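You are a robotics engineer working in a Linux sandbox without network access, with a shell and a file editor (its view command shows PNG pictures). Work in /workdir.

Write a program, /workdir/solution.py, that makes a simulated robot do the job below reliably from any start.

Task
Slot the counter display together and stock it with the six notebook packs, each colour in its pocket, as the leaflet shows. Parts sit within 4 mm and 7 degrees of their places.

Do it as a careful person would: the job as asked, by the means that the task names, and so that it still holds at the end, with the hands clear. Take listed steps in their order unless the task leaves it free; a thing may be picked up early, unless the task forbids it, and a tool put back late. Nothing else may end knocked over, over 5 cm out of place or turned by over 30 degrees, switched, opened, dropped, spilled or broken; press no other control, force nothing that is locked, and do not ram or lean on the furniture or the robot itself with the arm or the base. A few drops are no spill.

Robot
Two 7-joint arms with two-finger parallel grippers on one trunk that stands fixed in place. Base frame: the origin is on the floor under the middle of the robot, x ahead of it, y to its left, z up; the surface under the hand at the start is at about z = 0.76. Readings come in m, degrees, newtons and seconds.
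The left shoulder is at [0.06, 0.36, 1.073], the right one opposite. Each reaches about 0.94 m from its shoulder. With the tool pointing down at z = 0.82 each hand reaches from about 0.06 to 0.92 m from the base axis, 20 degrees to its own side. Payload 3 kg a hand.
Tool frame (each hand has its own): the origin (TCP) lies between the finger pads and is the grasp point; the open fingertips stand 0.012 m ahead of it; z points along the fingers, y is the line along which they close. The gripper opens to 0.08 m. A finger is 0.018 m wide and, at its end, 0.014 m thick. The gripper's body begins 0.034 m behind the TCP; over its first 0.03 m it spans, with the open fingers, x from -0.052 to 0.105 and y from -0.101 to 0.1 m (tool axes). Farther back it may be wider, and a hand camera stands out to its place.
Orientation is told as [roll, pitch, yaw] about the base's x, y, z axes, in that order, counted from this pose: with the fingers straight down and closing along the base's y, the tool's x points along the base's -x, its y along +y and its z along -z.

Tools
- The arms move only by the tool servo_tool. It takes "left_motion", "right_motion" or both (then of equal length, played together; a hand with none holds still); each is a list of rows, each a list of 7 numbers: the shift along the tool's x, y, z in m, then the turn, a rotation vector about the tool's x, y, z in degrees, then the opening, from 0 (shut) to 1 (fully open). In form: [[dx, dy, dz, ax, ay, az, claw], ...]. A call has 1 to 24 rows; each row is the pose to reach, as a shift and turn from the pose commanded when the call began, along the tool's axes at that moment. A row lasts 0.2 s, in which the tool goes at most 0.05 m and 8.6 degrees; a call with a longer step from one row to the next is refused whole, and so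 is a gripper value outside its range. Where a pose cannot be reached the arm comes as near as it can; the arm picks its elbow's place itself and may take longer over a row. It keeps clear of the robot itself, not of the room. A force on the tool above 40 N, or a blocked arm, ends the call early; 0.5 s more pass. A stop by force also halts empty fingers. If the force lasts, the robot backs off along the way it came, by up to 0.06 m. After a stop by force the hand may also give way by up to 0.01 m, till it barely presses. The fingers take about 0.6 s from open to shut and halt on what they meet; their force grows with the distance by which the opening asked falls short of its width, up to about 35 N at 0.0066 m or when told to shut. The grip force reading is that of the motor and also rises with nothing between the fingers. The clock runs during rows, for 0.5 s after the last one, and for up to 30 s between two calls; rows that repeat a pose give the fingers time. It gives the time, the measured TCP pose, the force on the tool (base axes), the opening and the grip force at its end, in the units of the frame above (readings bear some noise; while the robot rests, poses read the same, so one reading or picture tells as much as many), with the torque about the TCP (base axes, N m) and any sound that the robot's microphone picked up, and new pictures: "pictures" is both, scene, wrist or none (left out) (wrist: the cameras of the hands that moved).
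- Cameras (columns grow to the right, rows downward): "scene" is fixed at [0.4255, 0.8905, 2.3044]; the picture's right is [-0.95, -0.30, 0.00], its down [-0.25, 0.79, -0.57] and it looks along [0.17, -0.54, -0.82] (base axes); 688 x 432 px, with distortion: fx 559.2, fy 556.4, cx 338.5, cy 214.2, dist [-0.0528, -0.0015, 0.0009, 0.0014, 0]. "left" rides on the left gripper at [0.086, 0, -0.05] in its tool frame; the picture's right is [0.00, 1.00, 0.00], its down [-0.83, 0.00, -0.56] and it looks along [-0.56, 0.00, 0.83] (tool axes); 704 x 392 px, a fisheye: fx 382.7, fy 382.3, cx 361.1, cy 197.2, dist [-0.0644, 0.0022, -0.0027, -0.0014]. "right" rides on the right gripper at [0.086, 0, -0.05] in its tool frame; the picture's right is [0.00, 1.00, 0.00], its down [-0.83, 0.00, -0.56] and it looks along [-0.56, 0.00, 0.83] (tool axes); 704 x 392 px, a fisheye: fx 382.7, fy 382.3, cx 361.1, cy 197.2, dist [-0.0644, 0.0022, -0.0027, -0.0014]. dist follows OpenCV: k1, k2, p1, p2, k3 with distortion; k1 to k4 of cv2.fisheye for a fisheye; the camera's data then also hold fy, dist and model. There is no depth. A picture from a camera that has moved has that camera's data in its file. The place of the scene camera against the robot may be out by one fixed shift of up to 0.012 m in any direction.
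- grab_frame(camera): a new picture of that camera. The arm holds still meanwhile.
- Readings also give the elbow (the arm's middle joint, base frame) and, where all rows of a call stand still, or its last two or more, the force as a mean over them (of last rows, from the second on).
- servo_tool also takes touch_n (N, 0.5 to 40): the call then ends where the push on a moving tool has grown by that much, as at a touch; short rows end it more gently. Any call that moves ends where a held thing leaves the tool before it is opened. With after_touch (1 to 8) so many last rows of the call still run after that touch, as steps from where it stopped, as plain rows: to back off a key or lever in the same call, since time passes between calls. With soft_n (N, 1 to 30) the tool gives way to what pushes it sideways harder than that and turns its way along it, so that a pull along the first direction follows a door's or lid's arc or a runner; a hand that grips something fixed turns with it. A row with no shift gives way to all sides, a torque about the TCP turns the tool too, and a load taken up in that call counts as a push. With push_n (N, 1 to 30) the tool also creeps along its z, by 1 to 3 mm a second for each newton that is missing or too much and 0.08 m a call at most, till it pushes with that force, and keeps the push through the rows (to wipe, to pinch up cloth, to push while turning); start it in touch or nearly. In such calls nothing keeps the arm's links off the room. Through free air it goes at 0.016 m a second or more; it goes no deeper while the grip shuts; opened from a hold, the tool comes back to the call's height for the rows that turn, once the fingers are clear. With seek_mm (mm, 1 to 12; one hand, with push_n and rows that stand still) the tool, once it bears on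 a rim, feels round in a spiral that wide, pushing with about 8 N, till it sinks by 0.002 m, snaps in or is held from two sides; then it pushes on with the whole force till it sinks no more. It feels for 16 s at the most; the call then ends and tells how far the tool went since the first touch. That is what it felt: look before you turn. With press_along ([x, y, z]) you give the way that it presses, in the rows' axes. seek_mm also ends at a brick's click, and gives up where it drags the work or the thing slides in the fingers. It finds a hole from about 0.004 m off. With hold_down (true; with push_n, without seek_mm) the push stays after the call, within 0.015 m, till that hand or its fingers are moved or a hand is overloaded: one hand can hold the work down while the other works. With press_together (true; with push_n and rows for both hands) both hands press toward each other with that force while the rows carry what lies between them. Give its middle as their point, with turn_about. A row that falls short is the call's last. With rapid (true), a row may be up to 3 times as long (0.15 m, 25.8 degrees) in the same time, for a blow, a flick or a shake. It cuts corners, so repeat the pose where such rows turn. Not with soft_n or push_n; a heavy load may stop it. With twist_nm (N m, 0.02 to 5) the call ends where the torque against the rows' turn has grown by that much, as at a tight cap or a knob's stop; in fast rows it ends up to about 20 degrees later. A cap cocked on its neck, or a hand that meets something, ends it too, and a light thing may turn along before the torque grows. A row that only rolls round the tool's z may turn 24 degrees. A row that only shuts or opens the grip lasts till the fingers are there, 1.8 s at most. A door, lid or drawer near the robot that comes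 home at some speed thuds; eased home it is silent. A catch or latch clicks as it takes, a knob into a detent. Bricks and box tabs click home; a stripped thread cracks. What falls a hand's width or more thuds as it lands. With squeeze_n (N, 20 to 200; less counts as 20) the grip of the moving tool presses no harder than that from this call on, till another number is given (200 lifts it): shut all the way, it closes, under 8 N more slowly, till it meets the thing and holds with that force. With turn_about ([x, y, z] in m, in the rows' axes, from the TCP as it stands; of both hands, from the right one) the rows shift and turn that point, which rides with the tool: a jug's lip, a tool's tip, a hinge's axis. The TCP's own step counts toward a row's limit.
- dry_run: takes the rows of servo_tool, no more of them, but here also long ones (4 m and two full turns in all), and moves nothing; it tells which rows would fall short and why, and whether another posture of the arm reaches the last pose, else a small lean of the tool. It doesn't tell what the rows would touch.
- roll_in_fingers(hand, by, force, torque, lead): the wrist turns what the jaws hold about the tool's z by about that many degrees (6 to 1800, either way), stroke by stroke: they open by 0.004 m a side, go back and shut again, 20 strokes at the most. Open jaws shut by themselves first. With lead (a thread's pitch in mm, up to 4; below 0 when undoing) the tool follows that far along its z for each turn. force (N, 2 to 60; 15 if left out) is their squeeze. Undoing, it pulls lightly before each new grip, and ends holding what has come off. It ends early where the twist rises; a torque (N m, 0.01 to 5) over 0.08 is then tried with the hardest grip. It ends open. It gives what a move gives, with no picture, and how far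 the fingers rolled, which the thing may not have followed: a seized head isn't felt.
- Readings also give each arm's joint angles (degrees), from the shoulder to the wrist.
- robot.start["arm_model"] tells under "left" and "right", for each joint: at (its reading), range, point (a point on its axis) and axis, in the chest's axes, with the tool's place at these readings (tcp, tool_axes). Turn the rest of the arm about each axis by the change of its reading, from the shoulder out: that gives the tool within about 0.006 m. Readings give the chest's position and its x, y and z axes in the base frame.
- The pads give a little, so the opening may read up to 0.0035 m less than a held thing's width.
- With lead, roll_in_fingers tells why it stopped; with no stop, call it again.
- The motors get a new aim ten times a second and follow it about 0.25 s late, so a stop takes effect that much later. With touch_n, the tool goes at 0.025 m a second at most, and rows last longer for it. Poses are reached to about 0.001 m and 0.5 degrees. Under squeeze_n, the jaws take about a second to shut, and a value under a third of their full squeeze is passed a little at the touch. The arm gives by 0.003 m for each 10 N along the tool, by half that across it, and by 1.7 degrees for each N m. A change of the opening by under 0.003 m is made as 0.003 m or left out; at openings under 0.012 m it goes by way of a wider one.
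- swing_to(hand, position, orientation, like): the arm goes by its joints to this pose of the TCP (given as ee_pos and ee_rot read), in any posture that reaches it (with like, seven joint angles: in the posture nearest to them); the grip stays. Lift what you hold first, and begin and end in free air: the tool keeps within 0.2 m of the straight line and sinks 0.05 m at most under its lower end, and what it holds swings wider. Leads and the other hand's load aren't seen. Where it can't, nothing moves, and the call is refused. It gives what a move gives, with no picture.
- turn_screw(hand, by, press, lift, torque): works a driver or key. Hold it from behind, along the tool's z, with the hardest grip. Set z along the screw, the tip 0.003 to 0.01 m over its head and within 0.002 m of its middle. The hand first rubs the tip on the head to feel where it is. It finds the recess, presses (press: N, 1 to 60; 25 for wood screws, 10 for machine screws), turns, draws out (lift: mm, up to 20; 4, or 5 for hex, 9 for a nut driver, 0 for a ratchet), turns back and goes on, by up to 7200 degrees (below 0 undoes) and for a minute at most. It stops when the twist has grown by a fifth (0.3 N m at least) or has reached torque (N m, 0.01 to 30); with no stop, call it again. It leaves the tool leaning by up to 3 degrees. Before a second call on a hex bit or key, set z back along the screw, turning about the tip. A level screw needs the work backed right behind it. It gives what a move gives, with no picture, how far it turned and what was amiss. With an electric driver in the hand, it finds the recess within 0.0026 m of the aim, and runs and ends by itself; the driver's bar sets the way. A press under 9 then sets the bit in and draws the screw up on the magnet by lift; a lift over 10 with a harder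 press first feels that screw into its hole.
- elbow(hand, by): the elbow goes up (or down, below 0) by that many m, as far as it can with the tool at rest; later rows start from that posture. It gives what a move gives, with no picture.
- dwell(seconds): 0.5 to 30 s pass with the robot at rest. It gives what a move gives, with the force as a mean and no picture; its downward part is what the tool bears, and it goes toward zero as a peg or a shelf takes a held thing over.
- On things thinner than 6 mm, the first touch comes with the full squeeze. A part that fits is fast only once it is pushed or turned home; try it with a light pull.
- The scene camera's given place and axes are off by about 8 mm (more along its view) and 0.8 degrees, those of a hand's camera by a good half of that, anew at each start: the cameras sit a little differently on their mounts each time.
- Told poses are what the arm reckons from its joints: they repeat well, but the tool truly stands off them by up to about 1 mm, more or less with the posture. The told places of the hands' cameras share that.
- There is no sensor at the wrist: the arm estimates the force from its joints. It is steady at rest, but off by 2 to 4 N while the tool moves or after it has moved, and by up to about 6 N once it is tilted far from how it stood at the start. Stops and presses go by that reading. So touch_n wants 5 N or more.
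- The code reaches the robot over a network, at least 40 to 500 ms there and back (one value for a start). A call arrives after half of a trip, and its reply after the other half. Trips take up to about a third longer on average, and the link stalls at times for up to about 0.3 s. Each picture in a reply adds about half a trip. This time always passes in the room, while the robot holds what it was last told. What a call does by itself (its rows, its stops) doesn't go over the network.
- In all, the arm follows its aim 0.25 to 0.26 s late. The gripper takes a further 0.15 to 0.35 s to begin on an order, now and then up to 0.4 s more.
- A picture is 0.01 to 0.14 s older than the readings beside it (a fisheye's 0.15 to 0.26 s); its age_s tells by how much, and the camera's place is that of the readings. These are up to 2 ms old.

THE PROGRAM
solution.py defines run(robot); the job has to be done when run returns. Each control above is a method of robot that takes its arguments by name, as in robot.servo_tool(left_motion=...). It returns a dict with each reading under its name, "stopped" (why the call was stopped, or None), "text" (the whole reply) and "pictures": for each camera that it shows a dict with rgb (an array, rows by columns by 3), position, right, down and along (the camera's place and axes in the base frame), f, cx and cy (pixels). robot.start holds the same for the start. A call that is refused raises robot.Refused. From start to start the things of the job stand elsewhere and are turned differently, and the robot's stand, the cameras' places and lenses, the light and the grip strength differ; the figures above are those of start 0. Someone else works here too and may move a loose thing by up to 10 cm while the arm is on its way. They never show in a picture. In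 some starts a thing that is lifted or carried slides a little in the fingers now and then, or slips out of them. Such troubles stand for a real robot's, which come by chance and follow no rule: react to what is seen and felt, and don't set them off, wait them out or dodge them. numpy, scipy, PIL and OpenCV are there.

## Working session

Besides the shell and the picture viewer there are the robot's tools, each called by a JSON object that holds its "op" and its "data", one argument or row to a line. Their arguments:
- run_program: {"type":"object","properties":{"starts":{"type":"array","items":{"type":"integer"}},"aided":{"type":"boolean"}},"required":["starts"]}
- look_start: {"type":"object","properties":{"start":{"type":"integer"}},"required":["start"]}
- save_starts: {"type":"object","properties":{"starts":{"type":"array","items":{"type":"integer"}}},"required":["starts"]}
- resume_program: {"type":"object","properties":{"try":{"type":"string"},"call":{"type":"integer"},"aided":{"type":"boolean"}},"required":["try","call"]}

Start 0 reads:
time_s: 0.0
left_ee_pos: [0.5962, 0.277, 1.0936]
left_ee_rot: [0.0, 0.0, 0.0]
left_contact_force: [0.0, 0.0, 0.0]
left_wrist_torque: [0.0, 0.0, 0.0]
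left_gripper_width: 0.0799
left_gripper_force: 0.0
left_joint angles: [6.2, -1.8, 2.6, 117.3, 0.1, 64.5, 8.7]
left_elbow: [0.1309, 0.3479, 1.3908]
right_ee_pos: [0.5808, -0.2245, 1.0577]
right_ee_rot: [0.0, 0.0, 0.0]
right_contact_force: [0.0, 0.0, 0.0]
right_wrist_torque: [0.0, 0.0, 0.0]
right_gripper_width: 0.0799
right_gripper_force: 0.0
right_joint angles: [10.3, -0.8, 4.3, 121.6, 0.0, 59.2, 14.6]
right_elbow: [0.1351, -0.3399, 1.39]
chest position: [-0.0002, -0.0, 1.073]
chest axes: [[1.0, -0.0002, 0.0], [0.0002, 1.0, 0.0], [0.0, 0.0, 1.0]]
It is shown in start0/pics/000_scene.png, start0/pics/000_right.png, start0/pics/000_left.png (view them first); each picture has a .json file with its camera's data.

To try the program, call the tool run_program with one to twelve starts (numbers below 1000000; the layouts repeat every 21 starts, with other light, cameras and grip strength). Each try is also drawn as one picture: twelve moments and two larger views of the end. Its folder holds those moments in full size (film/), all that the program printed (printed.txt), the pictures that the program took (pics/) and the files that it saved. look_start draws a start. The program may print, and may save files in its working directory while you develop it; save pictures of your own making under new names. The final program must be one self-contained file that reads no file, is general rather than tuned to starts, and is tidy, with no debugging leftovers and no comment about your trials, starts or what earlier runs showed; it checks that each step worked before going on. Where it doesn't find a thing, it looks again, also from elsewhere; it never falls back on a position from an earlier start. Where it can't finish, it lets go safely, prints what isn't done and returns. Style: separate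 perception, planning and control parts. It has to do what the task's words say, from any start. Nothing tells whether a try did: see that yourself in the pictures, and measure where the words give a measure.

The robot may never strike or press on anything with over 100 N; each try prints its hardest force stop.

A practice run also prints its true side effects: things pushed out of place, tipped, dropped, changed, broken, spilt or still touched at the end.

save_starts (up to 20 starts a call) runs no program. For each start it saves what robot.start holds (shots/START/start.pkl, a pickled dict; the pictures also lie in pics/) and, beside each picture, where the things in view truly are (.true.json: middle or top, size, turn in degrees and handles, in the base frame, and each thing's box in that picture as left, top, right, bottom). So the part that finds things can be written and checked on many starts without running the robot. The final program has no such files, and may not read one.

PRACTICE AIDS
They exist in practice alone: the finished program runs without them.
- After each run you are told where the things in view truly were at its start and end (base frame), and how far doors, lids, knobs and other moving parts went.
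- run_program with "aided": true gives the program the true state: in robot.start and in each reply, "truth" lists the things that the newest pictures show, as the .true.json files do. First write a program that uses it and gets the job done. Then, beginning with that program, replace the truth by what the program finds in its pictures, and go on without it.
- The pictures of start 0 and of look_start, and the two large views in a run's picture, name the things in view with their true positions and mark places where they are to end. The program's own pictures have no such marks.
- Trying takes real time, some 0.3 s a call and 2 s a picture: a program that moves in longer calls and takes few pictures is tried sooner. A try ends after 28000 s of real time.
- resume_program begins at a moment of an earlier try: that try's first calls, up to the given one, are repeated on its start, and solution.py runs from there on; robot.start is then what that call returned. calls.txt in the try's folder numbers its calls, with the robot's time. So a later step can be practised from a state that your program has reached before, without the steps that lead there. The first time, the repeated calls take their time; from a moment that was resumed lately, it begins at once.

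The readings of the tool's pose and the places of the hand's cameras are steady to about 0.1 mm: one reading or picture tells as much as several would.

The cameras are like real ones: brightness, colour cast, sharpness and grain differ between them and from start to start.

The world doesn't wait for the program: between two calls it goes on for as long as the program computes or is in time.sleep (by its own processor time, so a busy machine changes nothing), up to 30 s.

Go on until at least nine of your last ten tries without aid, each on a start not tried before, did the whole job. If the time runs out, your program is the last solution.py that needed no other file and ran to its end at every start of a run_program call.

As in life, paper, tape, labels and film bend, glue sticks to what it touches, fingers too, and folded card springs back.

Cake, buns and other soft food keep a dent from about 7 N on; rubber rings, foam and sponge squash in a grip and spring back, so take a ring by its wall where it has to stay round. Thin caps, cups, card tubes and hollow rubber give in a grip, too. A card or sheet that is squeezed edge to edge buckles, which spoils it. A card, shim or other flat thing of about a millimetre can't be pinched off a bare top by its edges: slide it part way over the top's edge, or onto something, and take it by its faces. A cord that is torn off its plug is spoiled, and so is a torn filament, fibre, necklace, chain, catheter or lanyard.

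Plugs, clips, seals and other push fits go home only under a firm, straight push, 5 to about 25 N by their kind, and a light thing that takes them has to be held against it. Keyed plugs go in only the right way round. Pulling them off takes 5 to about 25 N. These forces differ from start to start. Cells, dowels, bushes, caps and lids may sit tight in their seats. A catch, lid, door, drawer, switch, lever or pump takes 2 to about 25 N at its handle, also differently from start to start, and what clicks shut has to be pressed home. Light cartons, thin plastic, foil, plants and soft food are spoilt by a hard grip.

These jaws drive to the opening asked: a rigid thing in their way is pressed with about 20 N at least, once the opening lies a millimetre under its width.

```bash
cd /workdir; ls -laR . | head -50; cat start0/pics/*.json; nproc; free -g; python3 -V; pip list 2>/dev/null
```

```text
.:
total 16
drwxr-xr-x  4 agent agent 4096 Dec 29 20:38 .
drwxr-xr-x 22 root  root  4096 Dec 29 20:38 ..
drwxr-xr-x  2 agent agent 4096 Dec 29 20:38 pics
drwxr-xr-x  3 agent agent 4096 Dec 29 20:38 start0

./pics:
total 8
drwxr-xr-x 2 agent agent 4096 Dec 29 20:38 .
drwxr-xr-x 4 agent agent 4096 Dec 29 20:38 ..

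./start0:
total 12
drwxr-xr-x 3 agent agent 4096 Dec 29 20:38 .
drwxr-xr-x 4 agent agent 4096 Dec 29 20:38 ..
drwxr-xr-x 2 agent agent 4096 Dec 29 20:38 pics

./start0/pics:
total 1284
drwxr-xr-x 2 agent agent   4096 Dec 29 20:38 .
drwxr-xr-x 3 agent agent   4096 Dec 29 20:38 ..
-rw-r--r-- 1 agent agent    275 Jan  1  1970 000_left.json
-rw-r--r-- 1 agent agent 452743 Jan  1  1970 000_left.png
-rw-r--r-- 1 agent agent    274 Jan  1  1970 000_right.json
-rw-r--r-- 1 agent agent 396303 Jan  1  1970 000_right.png
-rw-r--r-- 1 agent agent    275 Jan  1  1970 000_scene.json
-rw-r--r-- 1 agent agent 438676 Jan  1  1970 000_scene.png
{"position": [0.5098, 0.2768, 1.1441], "right": [0.0009, 1.0, -0.0004], "down": [0.8264, -0.0005, 0.5631], "along": [0.5631, -0.0008, -0.8264], "f": 382.7, "cx": 361.1, "cy": 197.2, "fy": 382.3, "dist": [-0.0644, 0.0022, -0.0027, -0.0014], "model": "fisheye", "age_s": 0.204}{"position": [0.4946, -0.2238, 1.108], "right": [0.0005, 1.0, -0.0012], "down": [0.8268, 0.0003, 0.5625], "along": [0.5625, -0.0013, -0.8268], "f": 382.7, "cx": 361.1, "cy": 197.2, "fy": 382.3, "dist": [-0.0644, 0.0022, -0.0027, -0.0014], "model": "fisheye", "age_s": 0.155}{"position": [0.4255, 0.8905, 2.3044], "right": [-0.9527, -0.304, 0.0], "down": [-0.2508, 0.786, -0.5651], "along": [0.1718, -0.5383, -0.825], "f": 559.2, "cx": 338.5, "cy": 214.2, "fy": 556.4, "dist": [-0.0528, -0.0015, 0.0009, 0.0014, 0], "model": "radial", "age_s": 0.017}2
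               total        used        free      shared  buff/cache   available
Mem:               3           0           3           0           0           3
Swap:              0           0           0
Python 3.13.15
```

View /workdir/start0/pics/000_scene.png

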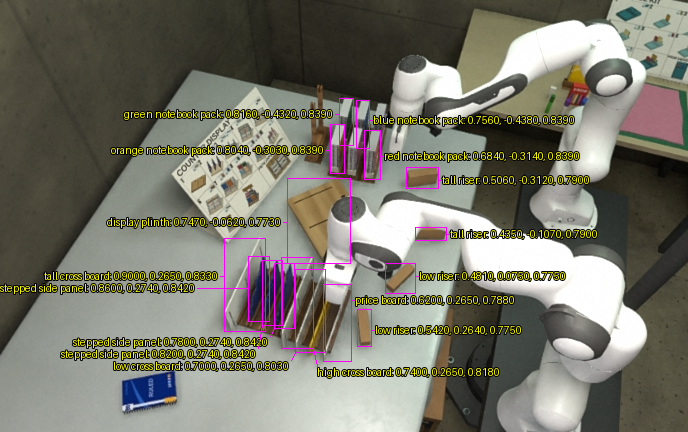

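View /workdir/start0/pics/000_right.png

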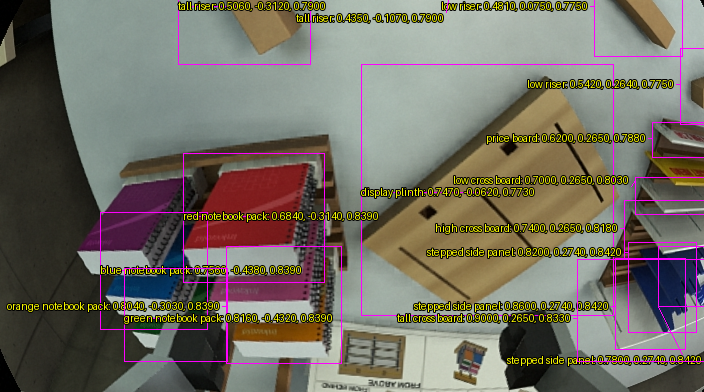

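View /workdir/start0/pics/000_left.png

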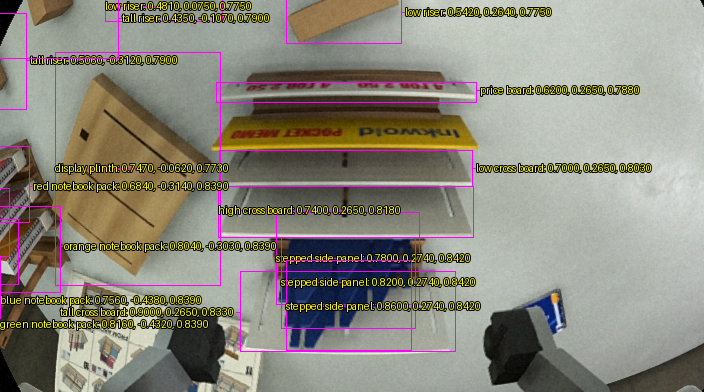

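{"op": "save_starts", "data": {
  "starts": [0,1,2,3,4,5,6,7,8,9,10,11,12,13,14,15,16,17,18,19]
}}

```text
shots/0: start.pkl, pics/000_scene.true.json, pics/000_right.true.json, pics/000_left.true.json
shots/1: start.pkl, pics/000_scene.true.json, pics/000_right.true.json, pics/000_left.true.json
shots/2: start.pkl, pics/000_scene.true.json, pics/000_right.true.json, pics/000_left.true.json
shots/3: start.pkl, pics/000_scene.true.json, pics/000_right.true.json, pics/000_left.true.json
shots/4: start.pkl, pics/000_scene.true.json, pics/000_right.true.json, pics/000_left.true.json
shots/5: start.pkl, pics/000_scene.true.json, pics/000_right.true.json, pics/000_left.true.json
shots/6: start.pkl, pics/000_scene.true.json, pics/000_right.true.json, pics/000_left.true.json
shots/7: start.pkl, pics/000_scene.true.json, pics/000_right.true.json, pics/000_left.true.json
shots/8: start.pkl, pics/000_scene.true.json, pics/000_right.true.json, pics/000_left.true.json
shots/9: start.pkl, pics/000_scene.true.json, pics/000_right.true.json, pics/000_left.true.json
shots/10: start.pkl, pics/000_scene.true.json, pics/000_right.true.json, pics/000_left.true.json
shots/11: start.pkl, pics/000_scene.true.json, pics/000_right.true.json, pics/000_left.true.json
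shots/12: start.pkl, pics/000_scene.true.json, pics/000_right.true.json, pics/000_left.true.json
shots/13: start.pkl, pics/000_scene.true.json, pics/000_right.true.json, pics/000_left.true.json
shots/14: start.pkl, pics/000_scene.true.json, pics/000_right.true.json, pics/000_left.true.json
shots/15: start.pkl, pics/000_scene.true.json, pics/000_right.true.json, pics/000_left.true.json
shots/16: start.pkl, pics/000_scene.true.json, pics/000_right.true.json, pics/000_left.true.json
shots/17: start.pkl, pics/000_scene.true.json, pics/000_right.true.json, pics/000_left.true.json
shots/18: start.pkl, pics/000_scene.true.json, pics/000_right.true.json, pics/000_left.true.json
shots/19: start.pkl, pics/000_scene.true.json, pics/000_right.true.json, pics/000_left.true.json
```

```bash
cd /workdir; python3 -c "
import numpy, scipy, cv2, PIL
print(numpy.__version__, scipy.__version__, cv2.__version__, PIL.__version__)
"; python3 -c "import matplotlib; print(matplotlib.__version__)"; which gcc g++ cc
```

```text
2.3.5 1.16.1 4.12.0 12.3.0Traceback (most recent call last):
  File "<string>", line 1, in <module>
    import matplotlib; print(matplotlib.__version__)
    ^^^^^^^^^^^^^^^^^
ModuleNotFoundError: No module named 'matplotlib'
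which: no gcc in (/usr/local/sbin:/usr/local/bin:/usr/sbin:/usr/bin:/sbin:/bin)
which: no g++ in (/usr/local/sbin:/usr/local/bin:/usr/sbin:/usr/bin:/sbin:/bin)
which: no cc in (/usr/local/sbin:/usr/local/bin:/usr/sbin:/usr/bin:/sbin:/bin)
```

```bash
cd /workdir; ls shots/0 shots/0/pics; cat shots/0/pics/000_scene.true.json; echo; python3 -c "
import pickle
d=pickle.load(open('shots/0/start.pkl','rb'))
for k,v in d.items():
    if k=='pictures':
        for c,p in v.items():
            print(c,{a:(b if a!='rgb' else b.shape) for a,b in p.items()})
    else: print(k,v)
"
```

```text
shots/0:
pics
start.pkl

shots/0/pics:
000_left.json
000_left.png
000_left.true.json
000_right.json
000_right.png
000_right.true.json
000_scene.json
000_scene.png
000_scene.true.json
{"time_s": 0.0, "things": [{"name": "display plinth", "centre": [0.747, -0.062, 0.773], "size": [0.27, 0.193, 0.026], "yaw": 136.0, "tilt": 0, "foot_top_z": [0.76, 0.786], "box": [287, 178, 350, 263]}, {"name": "stepped side panel", "centre": [0.78, 0.274, 0.842], "size": [0.14, 0.004, 0.153], "yaw": -90.0, "tilt": 0, "foot_top_z": [0.766, 0.919], "box": [274, 263, 294, 328]}, {"name": "stepped side panel", "centre": [0.82, 0.274, 0.842], "size": [0.14, 0.004, 0.153], "yaw": -90.0, "tilt": 0, "foot_top_z": [0.766, 0.919], "box": [262, 260, 282, 325]}, {"name": "stepped side panel", "centre": [0.86, 0.274, 0.842], "size": [0.14, 0.004, 0.153], "yaw": -90.0, "tilt": 0, "foot_top_z": [0.766, 0.919], "box": [248, 256, 269, 321]}, {"name": "price board", "centre": [0.62, 0.265, 0.788], "size": [0.25, 0.004, 0.045], "yaw": -90.0, "tilt": 0, "foot_top_z": [0.766, 0.811], "box": [323, 284, 351, 361]}, {"name": "low cross board", "centre": [0.7, 0.265, 0.803], "size": [0.25, 0.004, 0.075], "yaw": -90.0, "tilt": 0, "foot_top_z":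 [0.766, 0.841], "box": [295, 269, 325, 352]}, {"name": "high cross board", "centre": [0.74, 0.265, 0.818], "size": [0.25, 0.004, 0.105], "yaw": -90.0, "tilt": 0, "foot_top_z": [0.766, 0.871], "box": [281, 257, 313, 348]}, {"name": "tall cross board", "centre": [0.9, 0.265, 0.833], "size": [0.25, 0.004, 0.135], "yaw": -90.0, "tilt": 0, "foot_top_z": [0.766, 0.901], "box": [224, 238, 265, 331]}, {"name": "low riser", "centre": [0.542, 0.264, 0.775], "size": [0.101, 0.03, 0.03], "yaw": 112.0, "tilt": 0, "foot_top_z": [0.76, 0.79], "box": [357, 309, 371, 346]}, {"name": "low riser", "centre": [0.481, 0.075, 0.775], "size": [0.101, 0.03, 0.03], "yaw": 63.0, "tilt": 0, "foot_top_z": [0.76, 0.79], "box": [385, 263, 415, 293]}, {"name": "tall riser", "centre": [0.506, -0.312, 0.79], "size": [0.101, 0.03, 0.06], "yaw": -153.0, "tilt": 0, "foot_top_z": [0.76, 0.82], "box": [406, 167, 438, 188]}, {"name": "tall riser", "centre": [0.435, -0.107, 0.79], "size": [0.101, 0.03, 0.06], "yaw": -162.0, "tilt": 0, "foot_top_z": [0.76, 0.82], "box": [415, 227, 446, 240]}, {"name": "blue notebook pack", "centre": [0.756, -0.438, 0.839], "size": [0.1, 0.03, 0.147], "yaw": -85.0, "tilt": 0, "foot_top_z": [0.766, 0.913], "box": [356, 100, 369, 148]}, {"name": "orange notebook pack", "centre": [0.804, -0.303, 0.839], "size": [0.1, 0.03, 0.147], "yaw": -85.0, "tilt": 0, "foot_top_z": [0.766, 0.913], "box": [330, 124, 344, 173]}, {"name": "red notebook pack", "centre": [0.684, -0.314, 0.839], "size": [0.1, 0.03, 0.147], "yaw": -85.0, "tilt": 0, "foot_top_z": [0.766, 0.913], "box": [364, 130, 380, 179]}, {"name": "green notebook pack", "centre": [0.816, -0.432, 0.839], "size": [0.1, 0.03, 0.147], "yaw": -85.0, "tilt": 0, "foot_top_z": [0.766, 0.913], "box": [339, 98, 353, 145]}]}
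stopped None
text time_s: 0.0
left_ee_pos: [0.5962, 0.277, 1.0936]
left_ee_rot: [0.0, 0.0, 0.0]
left_contact_force: [0.0, 0.0, 0.0]
left_wrist_torque: [0.0, 0.0, 0.0]
left_gripper_width: 0.0799
left_gripper_force: 0.0
left_joint angles: [6.2, -1.8, 2.6, 117.3, 0.1, 64.5, 8.7]
left_elbow: [0.1309, 0.3479, 1.3908]
right_ee_pos: [0.5808, -0.2245, 1.0577]
right_ee_rot: [0.0, 0.0, 0.0]
right_contact_force: [0.0, 0.0, 0.0]
right_wrist_torque: [0.0, 0.0, 0.0]
right_gripper_width: 0.0799
right_gripper_force: 0.0
right_joint angles: [10.3, -0.8, 4.3, 121.6, 0.0, 59.2, 14.6]
right_elbow: [0.1351, -0.3399, 1.39]
chest position: [-0.0002, -0.0, 1.073]
chest axes: [[1.0, -0.0002, 0.0], [0.0002, 1.0, 0.0], [0.0, 0.0, 1.0]]
time_s 0.0
left_ee_pos [0.5962, 0.277, 1.0936]
left_ee_rot [0.0, 0.0, 0.0]
left_contact_force [0.0, 0.0, 0.0]
left_wrist_torque [0.0, 0.0, 0.0]
left_gripper_width 0.0799
left_gripper_force 0.0
left_joint angles [6.2, -1.8, 2.6, 117.3, 0.1, 64.5, 8.7]
left_elbow [0.1309, 0.3479, 1.3908]
right_ee_pos [0.5808, -0.2245, 1.0577]
right_ee_rot [0.0, 0.0, 0.0]
right_contact_force [0.0, 0.0, 0.0]
right_wrist_torque [0.0, 0.0, 0.0]
right_gripper_width 0.0799
right_gripper_force 0.0
right_joint angles [10.3, -0.8, 4.3, 121.6, 0.0, 59.2, 14.6]
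right_elbow [0.1351, -0.3399, 1.39]
chest position [-0.0002, -0.0, 1.073]
chest axes [[1.0, -0.0002, 0.0], [0.0002, 1.0, 0.0], [0.0, 0.0, 1.0]]
scene {'position': array([0.4255, 0.8905, 2.3044]), 'right': array([-0.9527, -0.304 ,  0.    ]), 'down': array([-0.2508,  0.786 , -0.5651]), 'along': array([ 0.1718, -0.5383, -0.825 ]), 'f': 559.2, 'cx': 338.5, 'cy': 214.2, 'fy': 556.4, 'dist': array([-0.0528, -0.0015,  0.0009,  0.0014,  0.    ]), 'model': 'radial', 'age_s': 0.017, 'rgb': (432, 688, 3)}
right {'position': array([ 0.4946, -0.2238,  1.108 ]), 'right': array([ 5.0e-04,  1.0e+00, -1.2e-03]), 'down': array([8.268e-01, 3.000e-04, 5.625e-01]), 'along': array([ 0.5625, -0.0013, -0.8268]), 'f': 382.7, 'cx': 361.1, 'cy': 197.2, 'fy': 382.3, 'dist': array([-0.0644,  0.0022, -0.0027, -0.0014]), 'model': 'fisheye', 'age_s': 0.155, 'rgb': (392, 704, 3)}
left {'position': array([0.5098, 0.2768, 1.1441]), 'right': array([ 9.e-04,  1.e+00, -4.e-04]), 'down': array([ 8.264e-01, -5.000e-04,  5.631e-01]), 'along': array([ 5.631e-01, -8.000e-04, -8.264e-01]), 'f': 382.7, 'cx': 361.1, 'cy': 197.2, 'fy': 382.3, 'dist': array([-0.0644,  0.0022, -0.0027, -0.0014]), 'model': 'fisheye', 'age_s': 0.204, 'rgb': (392, 704, 3)}
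arm_model {'left': {'at': [6.2, -1.84, 2.57, 117.33, 0.09, 64.5, 8.71], 'range': [[-164.0, 164.0], [-99.0, 99.0], [-164.0, 164.0], [6.0, 174.0], [-164.0, 164.0], [-33.0, 179.0], [-209.0, 119.0]], 'point': [[0.06, 0.36, 0.0], [0.06, 0.36, 0.0], [0.0499, 0.3611, 0.3158], [0.1314, 0.3485, 0.3185], [0.5091, 0.2904, 0.2277], [0.5091, 0.2904, 0.2277], [0.5961, 0.2771, 0.1207]], 'axis': [[0.0, 0.0, -1.0], [0.108, 0.9942, 0.0], [0.0319, -0.0035, -0.9995], [0.1524, 0.9883, 0.0014], [-0.8922, 0.137, 0.4304], [0.1518, 0.9884, 0.0001], [-0.0002, 0.0, 1.0]], 'slides': [False, False, False, False, False, False, False], 'tcp': [0.5961, 0.2771, 0.0207], 'tool_axes': [[-1.0, 0.0004, -0.0002], [0.0004, 1.0, 0.0], [0.0002, 0.0, -1.0]]}, 'right': {'at': [10.29, -0.81, 4.31, 121.59, 0.03, 59.24, 14.57], 'range': [[-164.0, 164.0], [-99.0, 99.0], [-164.0, 164.0], [6.0, 174.0], [-164.0, 164.0], [-33.0, 179.0], [-209.0, 119.0]], 'point': [[0.06, -0.36, 0.0], [0.06, -0.36, 0.0], [0.0556, -0.3608, 0.316], [0.1354, -0.34, 0.3171], [0.4956, -0.2464, 0.1915], [0.4956, -0.2464, 0.1915], [0.5807, -0.2243, 0.0845]], 'axis': [[0.0, 0.0, 1.0], [-0.1785, 0.9839, 0.0], [-0.0139, -0.0025, 0.9999], [-0.252, 0.9677, -0.0011], [0.8316, 0.216, -0.5117], [-0.2517, 0.9678, -0.0006], [-0.0002, -0.0006, -1.0]], 'slides': [False, False, False, False, False, False, False], 'tcp': [0.5807, -0.2243, -0.0155], 'tool_axes': [[-1.0, -0.0001, 0.0002], [-0.0001, 1.0, -0.0006], [-0.0002, -0.0006, -1.0]]}}
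```

```bash
cd /workdir; mkdir -p v; python3 -c "
import pickle, numpy as np, cv2
ims=[]
for s in range(20):
    d=pickle.load(open(f'shots/{s}/start.pkl','rb'))
    ims.append(d['pictures']['scene']['rgb'])
for k in range(0,20,6):
    sub=ims[k:k+6]
    while len(sub)<6: sub.append(sub[0]*0)
    m=np.vstack([np.hstack(sub[i:i+2]) for i in (0,2,4)])
    cv2.imwrite(f'v/scene{k}.png',m[:,:,::-1])
d=pickle.load(open(f'shots/0/start.pkl','rb'))
cv2.imwrite('v/s0big.png',cv2.resize(d['pictures']['scene']['rgb'][60:380,150:480],None,fx=4,fy=4,interpolation=cv2.INTER_CUBIC)[:,:,::-1])
"
```

```text
(no output)
```

View /workdir/v/scene0.png

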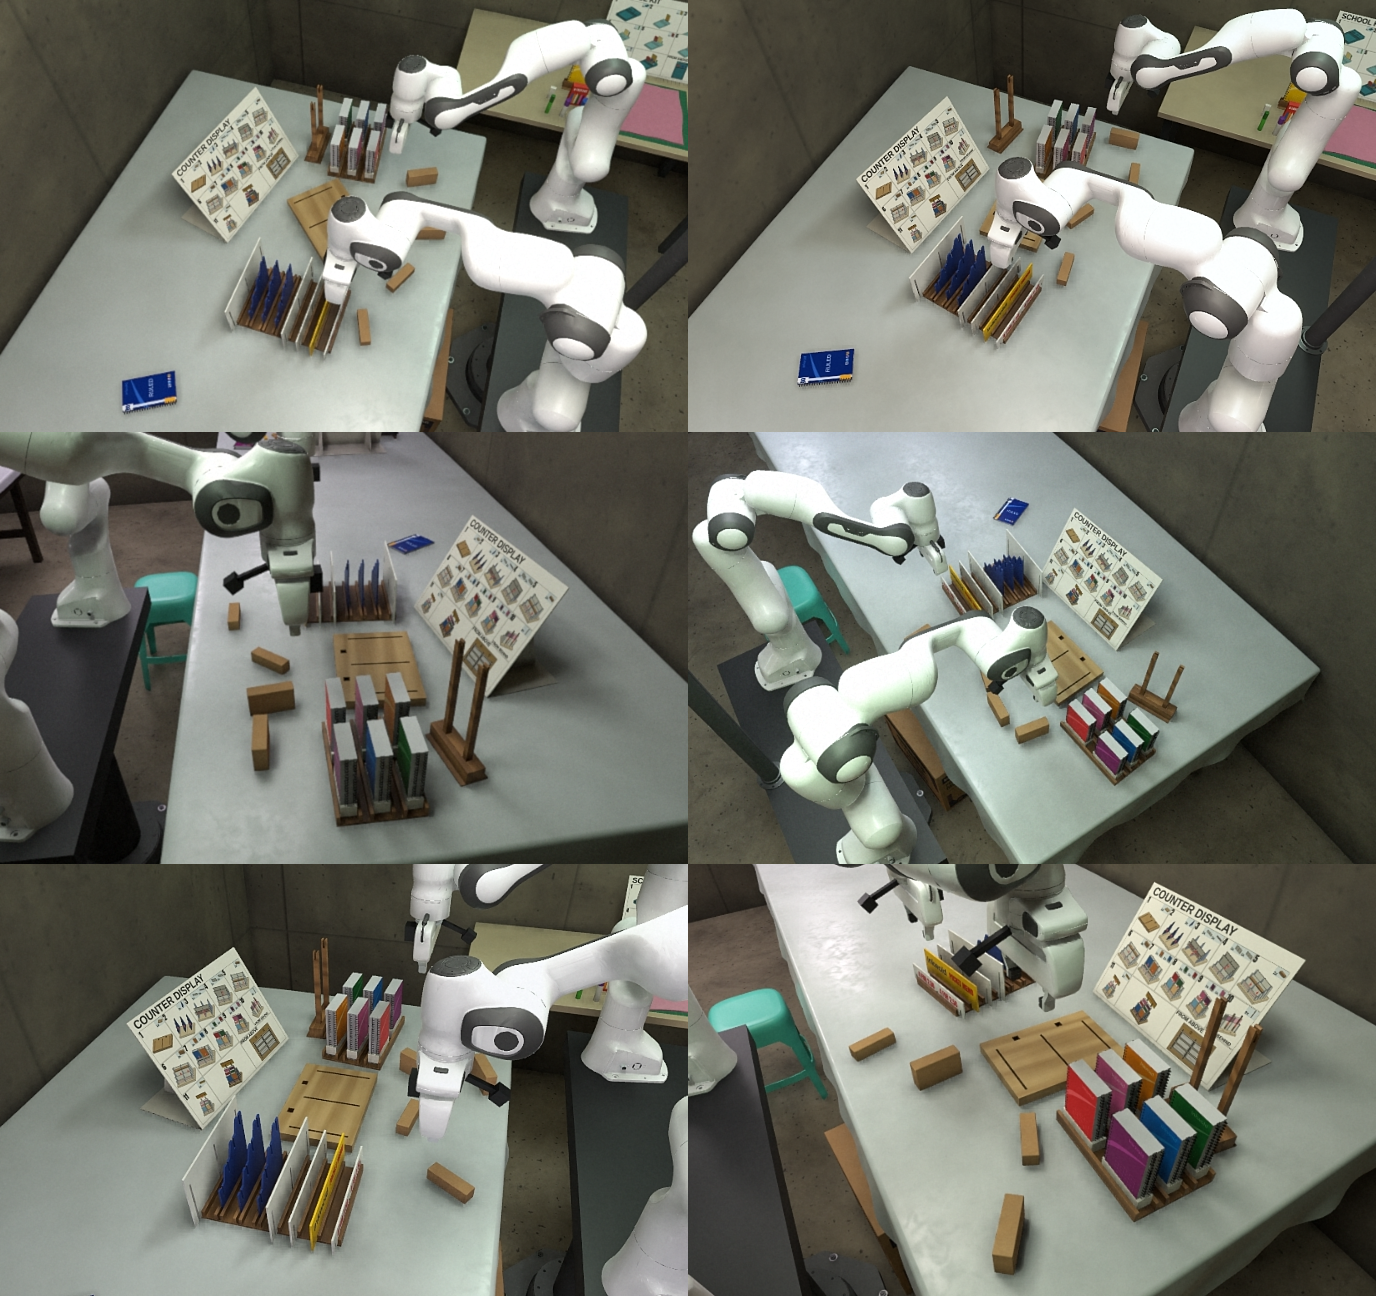

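View /workdir/v/s0big.png

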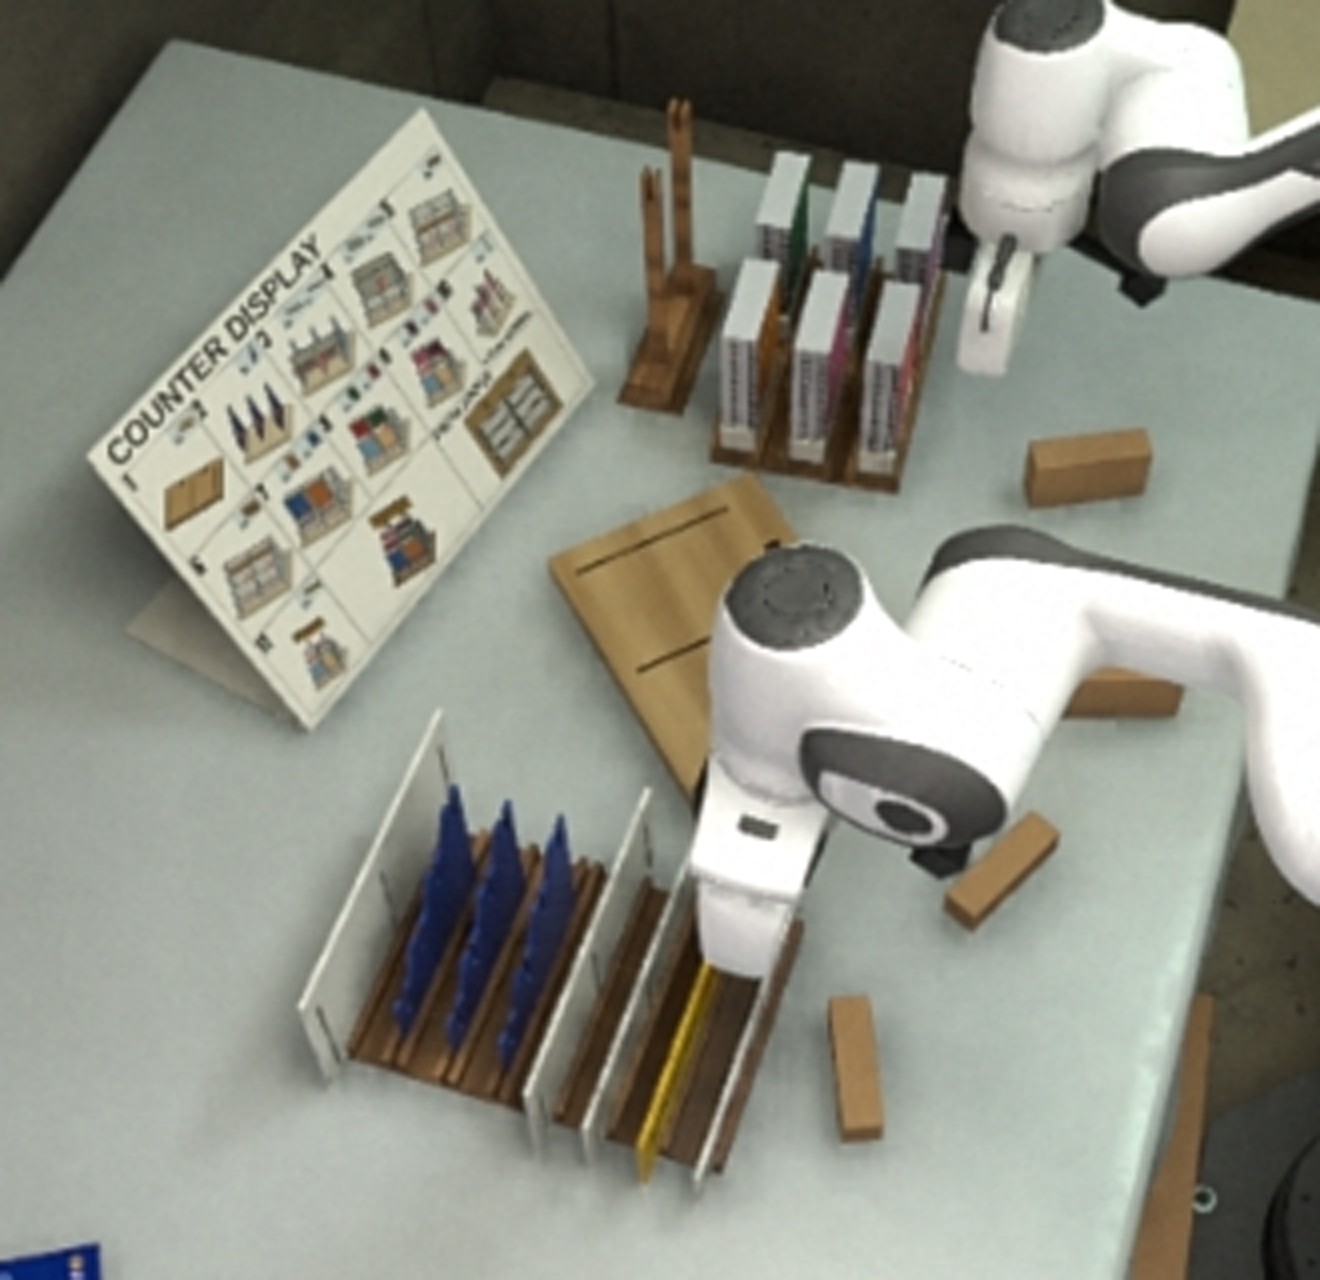

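View /workdir/v/scene6.png

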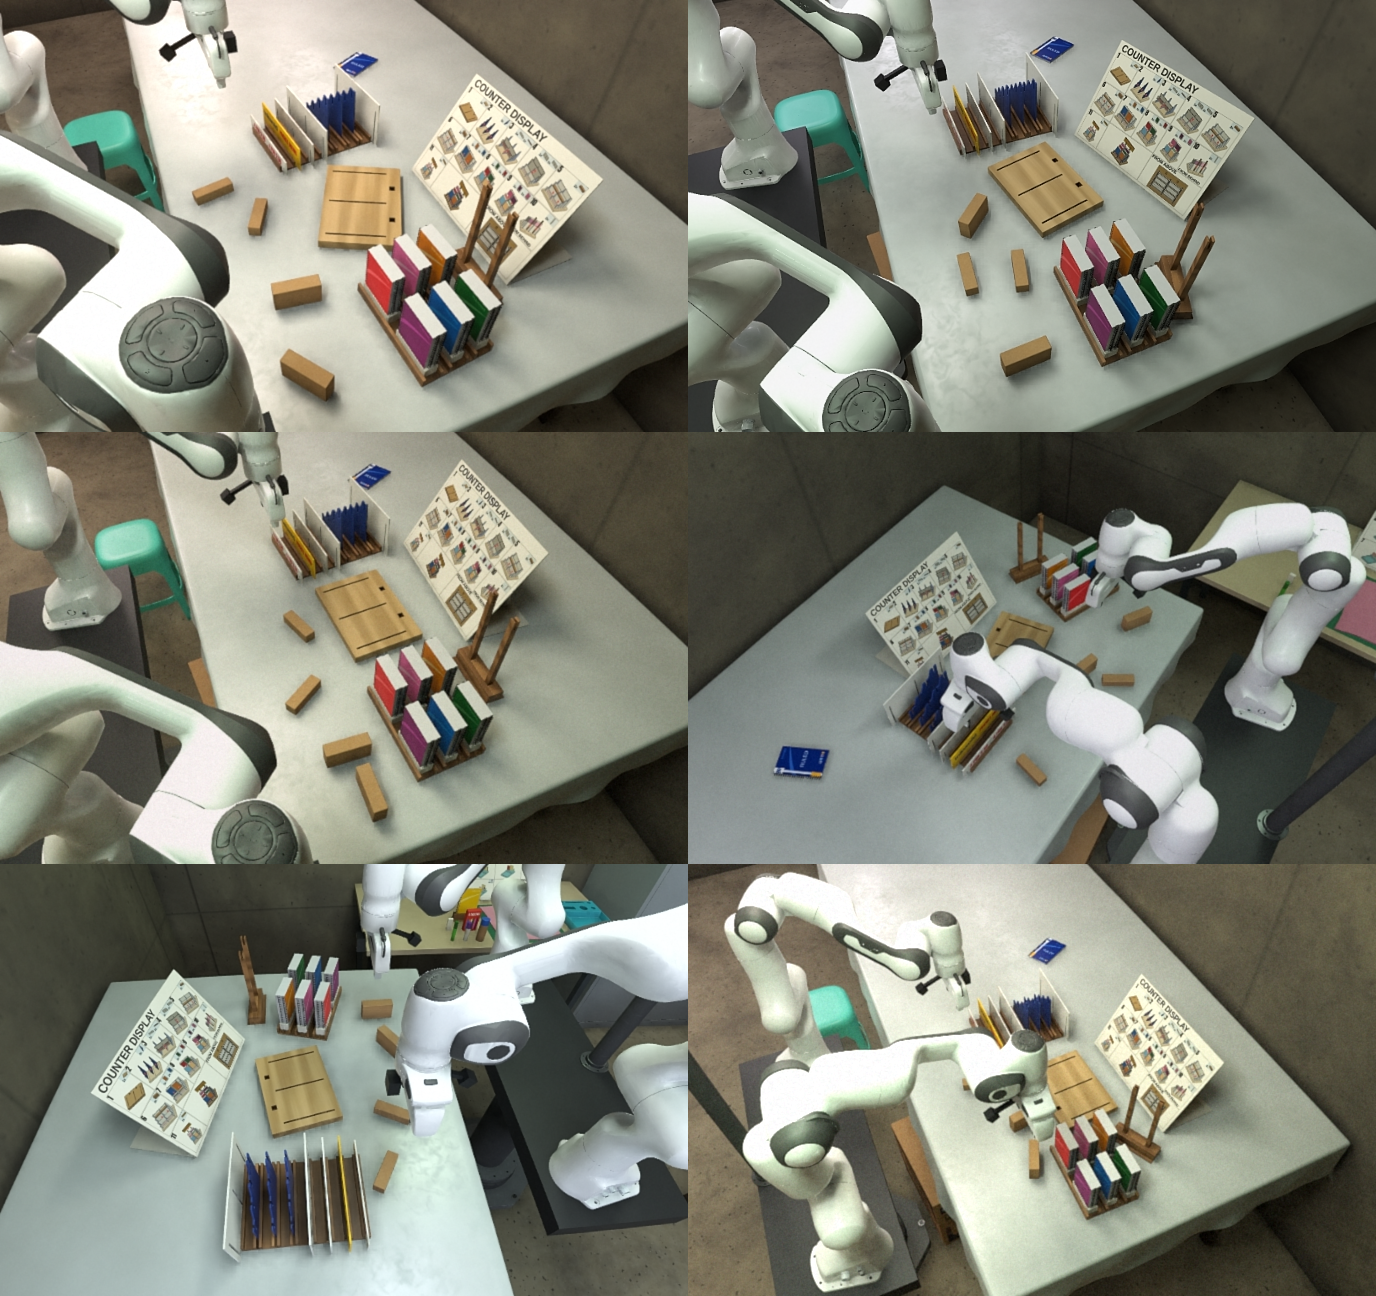

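```bash
cd /workdir; python3 -c "
import json,pickle
from collections import defaultdict
D=defaultdict(list)
for s in range(20):
    seen={}
    for c in ('scene','left','right'):
        for t in json.load(open(f'shots/{s}/pics/000_{c}.true.json'))['things']:
            seen[(t['name'],tuple(t['centre']))]=t
    d=pickle.load(open(f'shots/{s}/start.pkl','rb'))
    print(s,len(seen),d['left_ee_pos'],d['left_ee_rot'],d['right_ee_pos'],d['right_ee_rot'],d['chest position'],d['pictures']['scene']['position'],d['pictures']['left']['f'],d['pictures']['scene']['f'])
    for (n,c),t in seen.items():
        D[n].append((s,t))
for n in D:
    print(n,len(D[n]),set(tuple(t['size']) for s,t in D[n]), set(k for s,t in D[n] for k in t))
for n in ['display plinth','price board','red notebook pack']:
    print(n)
    for s,t in D[n]: print('  ',s,t['centre'],t['yaw'],t['foot_top_z'])
"
```

```text
0 16 [0.5962, 0.277, 1.0936] [0.0, 0.0, 0.0] [0.5808, -0.2245, 1.0577] [0.0, 0.0, 0.0] [-0.0002, -0.0, 1.073] [0.4255 0.8905 2.3044] 382.7 559.2
1 16 [0.6455, 0.2398, 1.0842] [0.0, 0.0, 0.0] [0.5779, -0.3844, 1.066] [0.0, 0.0, 0.0] [-0.0, -0.0002, 1.0731] [0.3119 0.9342 2.2276] 382.7 559.2
2 16 [0.636, 0.1986, 1.1058] [0.0, 0.1, 0.0] [0.5807, -0.3118, 1.0894] [0.0, 0.0, 0.1] [0.0001, -0.0001, 1.0731] [ 0.5376 -1.1434  1.6041] 382.7 559.2
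3 16 [0.5365, 0.2271, 1.0644] [0.1, 0.0, -0.1] [0.5396, -0.3181, 1.0885] [0.0, 0.1, -0.1] [-0.0001, -0.0001, 1.073] [ 0.1163 -0.9326  2.3202] 382.7 559.2
4 16 [0.4678, 0.3116, 1.03] [0.0, 0.0, 0.0] [0.5674, -0.1838, 1.0765] [0.0, 0.0, 0.0] [0.0001, 0.0003, 1.0729] [0.4291 1.0408 1.668 ] 382.7 559.2
5 16 [0.5795, 0.1956, 1.0246] [0.1, 0.1, -0.1] [0.6142, -0.1902, 1.0762] [0.0, 0.0, 0.0] [0.0001, -0.0, 1.0729] [ 0.3222 -0.6946  1.4469] 382.7 466.2
6 16 [0.5078, 0.1532, 1.0779] [0.0, 0.0, 0.0] [0.3382, -0.6746, 1.0775] [0.0, 0.0, -0.2] [0.0001, 0.0001, 1.0732] [ 0.3768 -0.8718  1.6629] 382.7 499.2
7 16 [0.5167, 0.1123, 1.023] [0.0, 0.0, 0.0] [0.3248, -0.6858, 1.0446] [0.0, 0.0, 0.0] [-0.0003, -0.0001, 1.0729] [ 0.4112 -0.8392  1.7318] 382.7 476.7
8 16 [0.5789, 0.1998, 1.019] [0.0, 0.0, 0.0] [0.362, -0.6523, 1.0346] [-0.1, -0.1, 0.0] [-0.0001, 0.0, 1.0731] [ 0.3867 -0.7812  1.718 ] 382.7 469.0
9 16 [0.6197, 0.2929, 1.052] [0.0, 0.0, 0.0] [0.5311, -0.1958, 1.0865] [-0.1, 0.1, 0.0] [-0.0001, 0.0001, 1.0731] [0.1297 0.7949 2.3036] 382.7 559.2
10 16 [0.5329, 0.3035, 1.0392] [0.0, 0.0, 0.0] [0.551, -0.126, 1.0518] [0.1, 0.0, -0.1] [-0.0002, -0.0002, 1.0728] [0.6862 0.6858 1.6416] 382.7 366.6
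11 16 [0.5348, 0.1605, 1.0639] [0.0, 0.0, 0.0] [0.5473, -0.3553, 1.0951] [0.0, 0.1, 0.1] [0.0001, 0.0, 1.0732] [ 0.2425 -1.0595  2.2235] 382.7 559.2
12 16 [0.4819, 0.2578, 1.0668] [0.1, 0.0, 0.0] [0.6138, -0.2013, 1.0101] [0.0, 0.0, 0.0] [0.0002, -0.0001, 1.0729] [0.4391 0.8107 1.4212] 382.7 418.2
13 16 [0.4621, 0.2902, 1.0768] [0.0, 0.0, 0.0] [0.5513, -0.2118, 1.0602] [0.0, 0.0, 0.0] [-0.0, 0.0, 1.0731] [ 0.3904 -1.0483  2.2152] 382.7 559.2
14 16 [0.5183, 0.8252, 1.0226] [0.0, 0.0, 0.0] [0.5888, -0.176, 1.0147] [0.0, 0.0, 0.0] [0.0002, -0.0001, 1.073] [0.22   0.7547 1.7345] 382.7 559.2
15 16 [0.6179, 0.1296, 1.0045] [0.0, 0.0, 0.0] [0.5869, -0.3589, 1.0341] [0.0, 0.0, 0.1] [0.0, -0.0001, 1.0729] [0.2069 0.9568 2.2177] 382.7 559.2
16 16 [0.5674, 0.1346, 1.0974] [0.0, 0.0, 0.0] [0.583, -0.3195, 1.0126] [-0.1, 0.1, 0.1] [0.0, 0.0, 1.073] [0.5599 0.7263 1.3886] 382.7 401.6
17 16 [0.3303, 0.6817, 1.0062] [0.0, 0.0, 0.0] [0.6298, -0.2068, 1.0571] [0.0, 0.0, 0.0] [-0.0002, -0.0, 1.0733] [0.5847 1.0608 1.4836] 382.7 502.2
18 16 [0.3342, 0.6781, 1.026] [0.0, 0.0, 0.0] [0.5248, -0.1681, 1.084] [0.0, 0.0, 0.0] [0.0001, -0.0, 1.073] [0.2064 0.7994 1.6449] 382.7 480.4
19 16 [0.5608, 0.1089, 1.0864] [0.1, 0.1, 0.0] [0.329, -0.6822, 1.0466] [-0.1, 0.0, 0.1] [0.0, -0.0001, 1.073] [ 0.3833 -1.2599  1.7843] 382.7 559.2
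display plinth 20 {(0.27, 0.193, 0.026)} {'foot_top_z', 'yaw', 'size', 'name', 'box', 'centre', 'tilt'}
stepped side panel 60 {(0.14, 0.004, 0.153)} {'foot_top_z', 'yaw', 'size', 'name', 'box', 'centre', 'tilt'}
price board 20 {(0.25, 0.004, 0.045)} {'foot_top_z', 'yaw', 'size', 'name', 'box', 'centre', 'tilt'}
low cross board 20 {(0.25, 0.004, 0.075)} {'foot_top_z', 'yaw', 'size', 'name', 'box', 'centre', 'tilt'}
high cross board 20 {(0.25, 0.004, 0.105)} {'foot_top_z', 'yaw', 'size', 'name', 'box', 'centre', 'tilt'}
tall cross board 20 {(0.25, 0.004, 0.135)} {'foot_top_z', 'yaw', 'size', 'name', 'box', 'centre', 'tilt'}
low riser 40 {(0.101, 0.03, 0.03)} {'foot_top_z', 'yaw', 'size', 'name', 'box', 'centre', 'tilt'}
tall riser 40 {(0.101, 0.03, 0.06)} {'foot_top_z', 'yaw', 'size', 'name', 'box', 'centre', 'tilt'}
blue notebook pack 20 {(0.1, 0.03, 0.147)} {'foot_top_z', 'yaw', 'size', 'name', 'box', 'centre', 'tilt'}
orange notebook pack 20 {(0.1, 0.03, 0.147)} {'foot_top_z', 'yaw', 'size', 'name', 'box', 'centre', 'tilt'}
red notebook pack 20 {(0.1, 0.03, 0.147)} {'foot_top_z', 'yaw', 'size', 'name', 'box', 'centre', 'tilt'}
green notebook pack 20 {(0.1, 0.03, 0.147)} {'foot_top_z', 'yaw', 'size', 'name', 'box', 'centre', 'tilt'}
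display plinth
   0 [0.747, -0.062, 0.773] 136.0 [0.76, 0.786]
   1 [0.77, -0.082, 0.773] -88.0 [0.76, 0.786]
   2 [0.783, -0.077, 0.773] 85.0 [0.76, 0.786]
   3 [0.769, -0.138, 0.773] -85.0 [0.76, 0.786]
   4 [0.751, 0.049, 0.773] -89.0 [0.76, 0.786]
   5 [0.76, -0.041, 0.773] -2.0 [0.76, 0.786]
   6 [0.771, -0.084, 0.773] -117.0 [0.76, 0.786]
   7 [0.759, -0.048, 0.773] -78.0 [0.76, 0.786]
   8 [0.764, -0.004, 0.773] -87.0 [0.76, 0.786]
   9 [0.766, -0.052, 0.773] -78.0 [0.76, 0.786]
   10 [0.78, 0.068, 0.773] -76.0 [0.76, 0.786]
   11 [0.808, -0.111, 0.773] 93.0 [0.76, 0.786]
   12 [0.788, 0.036, 0.773] -100.0 [0.76, 0.786]
   13 [0.747, 0.031, 0.773] -91.0 [0.76, 0.786]
   14 [0.796, 0.044, 0.773] -77.0 [0.76, 0.786]
   15 [0.74, -0.065, 0.773] -88.0 [0.76, 0.786]
   16 [0.771, -0.14, 0.773] -96.0 [0.76, 0.786]
   17 [0.749, 0.058, 0.773] -31.0 [0.76, 0.786]
   18 [0.807, 0.066, 0.773] -91.0 [0.76, 0.786]
   19 [0.777, -0.108, 0.773] -89.0 [0.76, 0.786]
price board
   0 [0.62, 0.265, 0.788] -90.0 [0.766, 0.811]
   1 [0.626, 0.263, 0.788] -98.0 [0.766, 0.811]
   2 [0.606, 0.271, 0.788] -95.0 [0.766, 0.811]
   3 [0.617, 0.257, 0.788] -92.0 [0.766, 0.811]
   4 [0.623, 0.327, 0.788] -88.0 [0.766, 0.811]
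   5 [0.63, 0.312, 0.788] -81.0 [0.766, 0.811]
   6 [0.623, 0.224, 0.788] -84.0 [0.766, 0.811]
   7 [0.594, 0.262, 0.788] -90.0 [0.766, 0.811]
   8 [0.629, 0.301, 0.788] -85.0 [0.766, 0.811]
   9 [0.624, 0.259, 0.788] -91.0 [0.766, 0.811]
   10 [0.625, 0.388, 0.788] -88.0 [0.766, 0.811]
   11 [0.622, 0.226, 0.788] -92.0 [0.766, 0.811]
   12 [0.627, 0.362, 0.788] -86.0 [0.766, 0.811]
   13 [0.593, 0.38, 0.788] -87.0 [0.766, 0.811]
   14 [0.613, 0.355, 0.788] -89.0 [0.766, 0.811]
   15 [0.624, 0.24, 0.788] -82.0 [0.766, 0.811]
   16 [0.626, 0.259, 0.788] -95.0 [0.766, 0.811]
   17 [0.62, 0.365, 0.788] -90.0 [0.766, 0.811]
   18 [0.595, 0.427, 0.788] -101.0 [0.766, 0.811]
   19 [0.627, 0.235, 0.788] -96.0 [0.766, 0.811]
red notebook pack
   0 [0.684, -0.314, 0.839] -85.0 [0.766, 0.913]
   1 [0.671, -0.313, 0.839] -84.0 [0.766, 0.913]
   2 [0.652, -0.322, 0.839] -91.0 [0.766, 0.913]
   3 [0.679, -0.394, 0.839] -85.0 [0.766, 0.913]
   4 [0.677, -0.195, 0.839] -95.0 [0.766, 0.913]
   5 [0.688, -0.257, 0.839] -93.0 [0.766, 0.913]
   6 [0.689, -0.364, 0.839] -85.0 [0.766, 0.913]
   7 [0.703, -0.361, 0.839] -89.0 [0.766, 0.913]
   8 [0.692, -0.291, 0.839] -88.0 [0.766, 0.913]
   9 [0.694, -0.323, 0.839] -109.0 [0.766, 0.913]
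   10 [0.694, -0.189, 0.839] -105.0 [0.766, 0.913]
   11 [0.672, -0.343, 0.839] -91.0 [0.766, 0.913]
   12 [0.684, -0.23, 0.839] -91.0 [0.766, 0.913]
   13 [0.645, -0.232, 0.839] -81.0 [0.766, 0.913]
   14 [0.661, -0.187, 0.839] -92.0 [0.766, 0.913]
   15 [0.675, -0.351, 0.839] -100.0 [0.766, 0.913]
   16 [0.642, -0.387, 0.839] -84.0 [0.766, 0.913]
   17 [0.682, -0.205, 0.839] -92.0 [0.766, 0.913]
   18 [0.672, -0.227, 0.839] -87.0 [0.766, 0.913]
   19 [0.678, -0.395, 0.839] -84.0 [0.766, 0.913]
```

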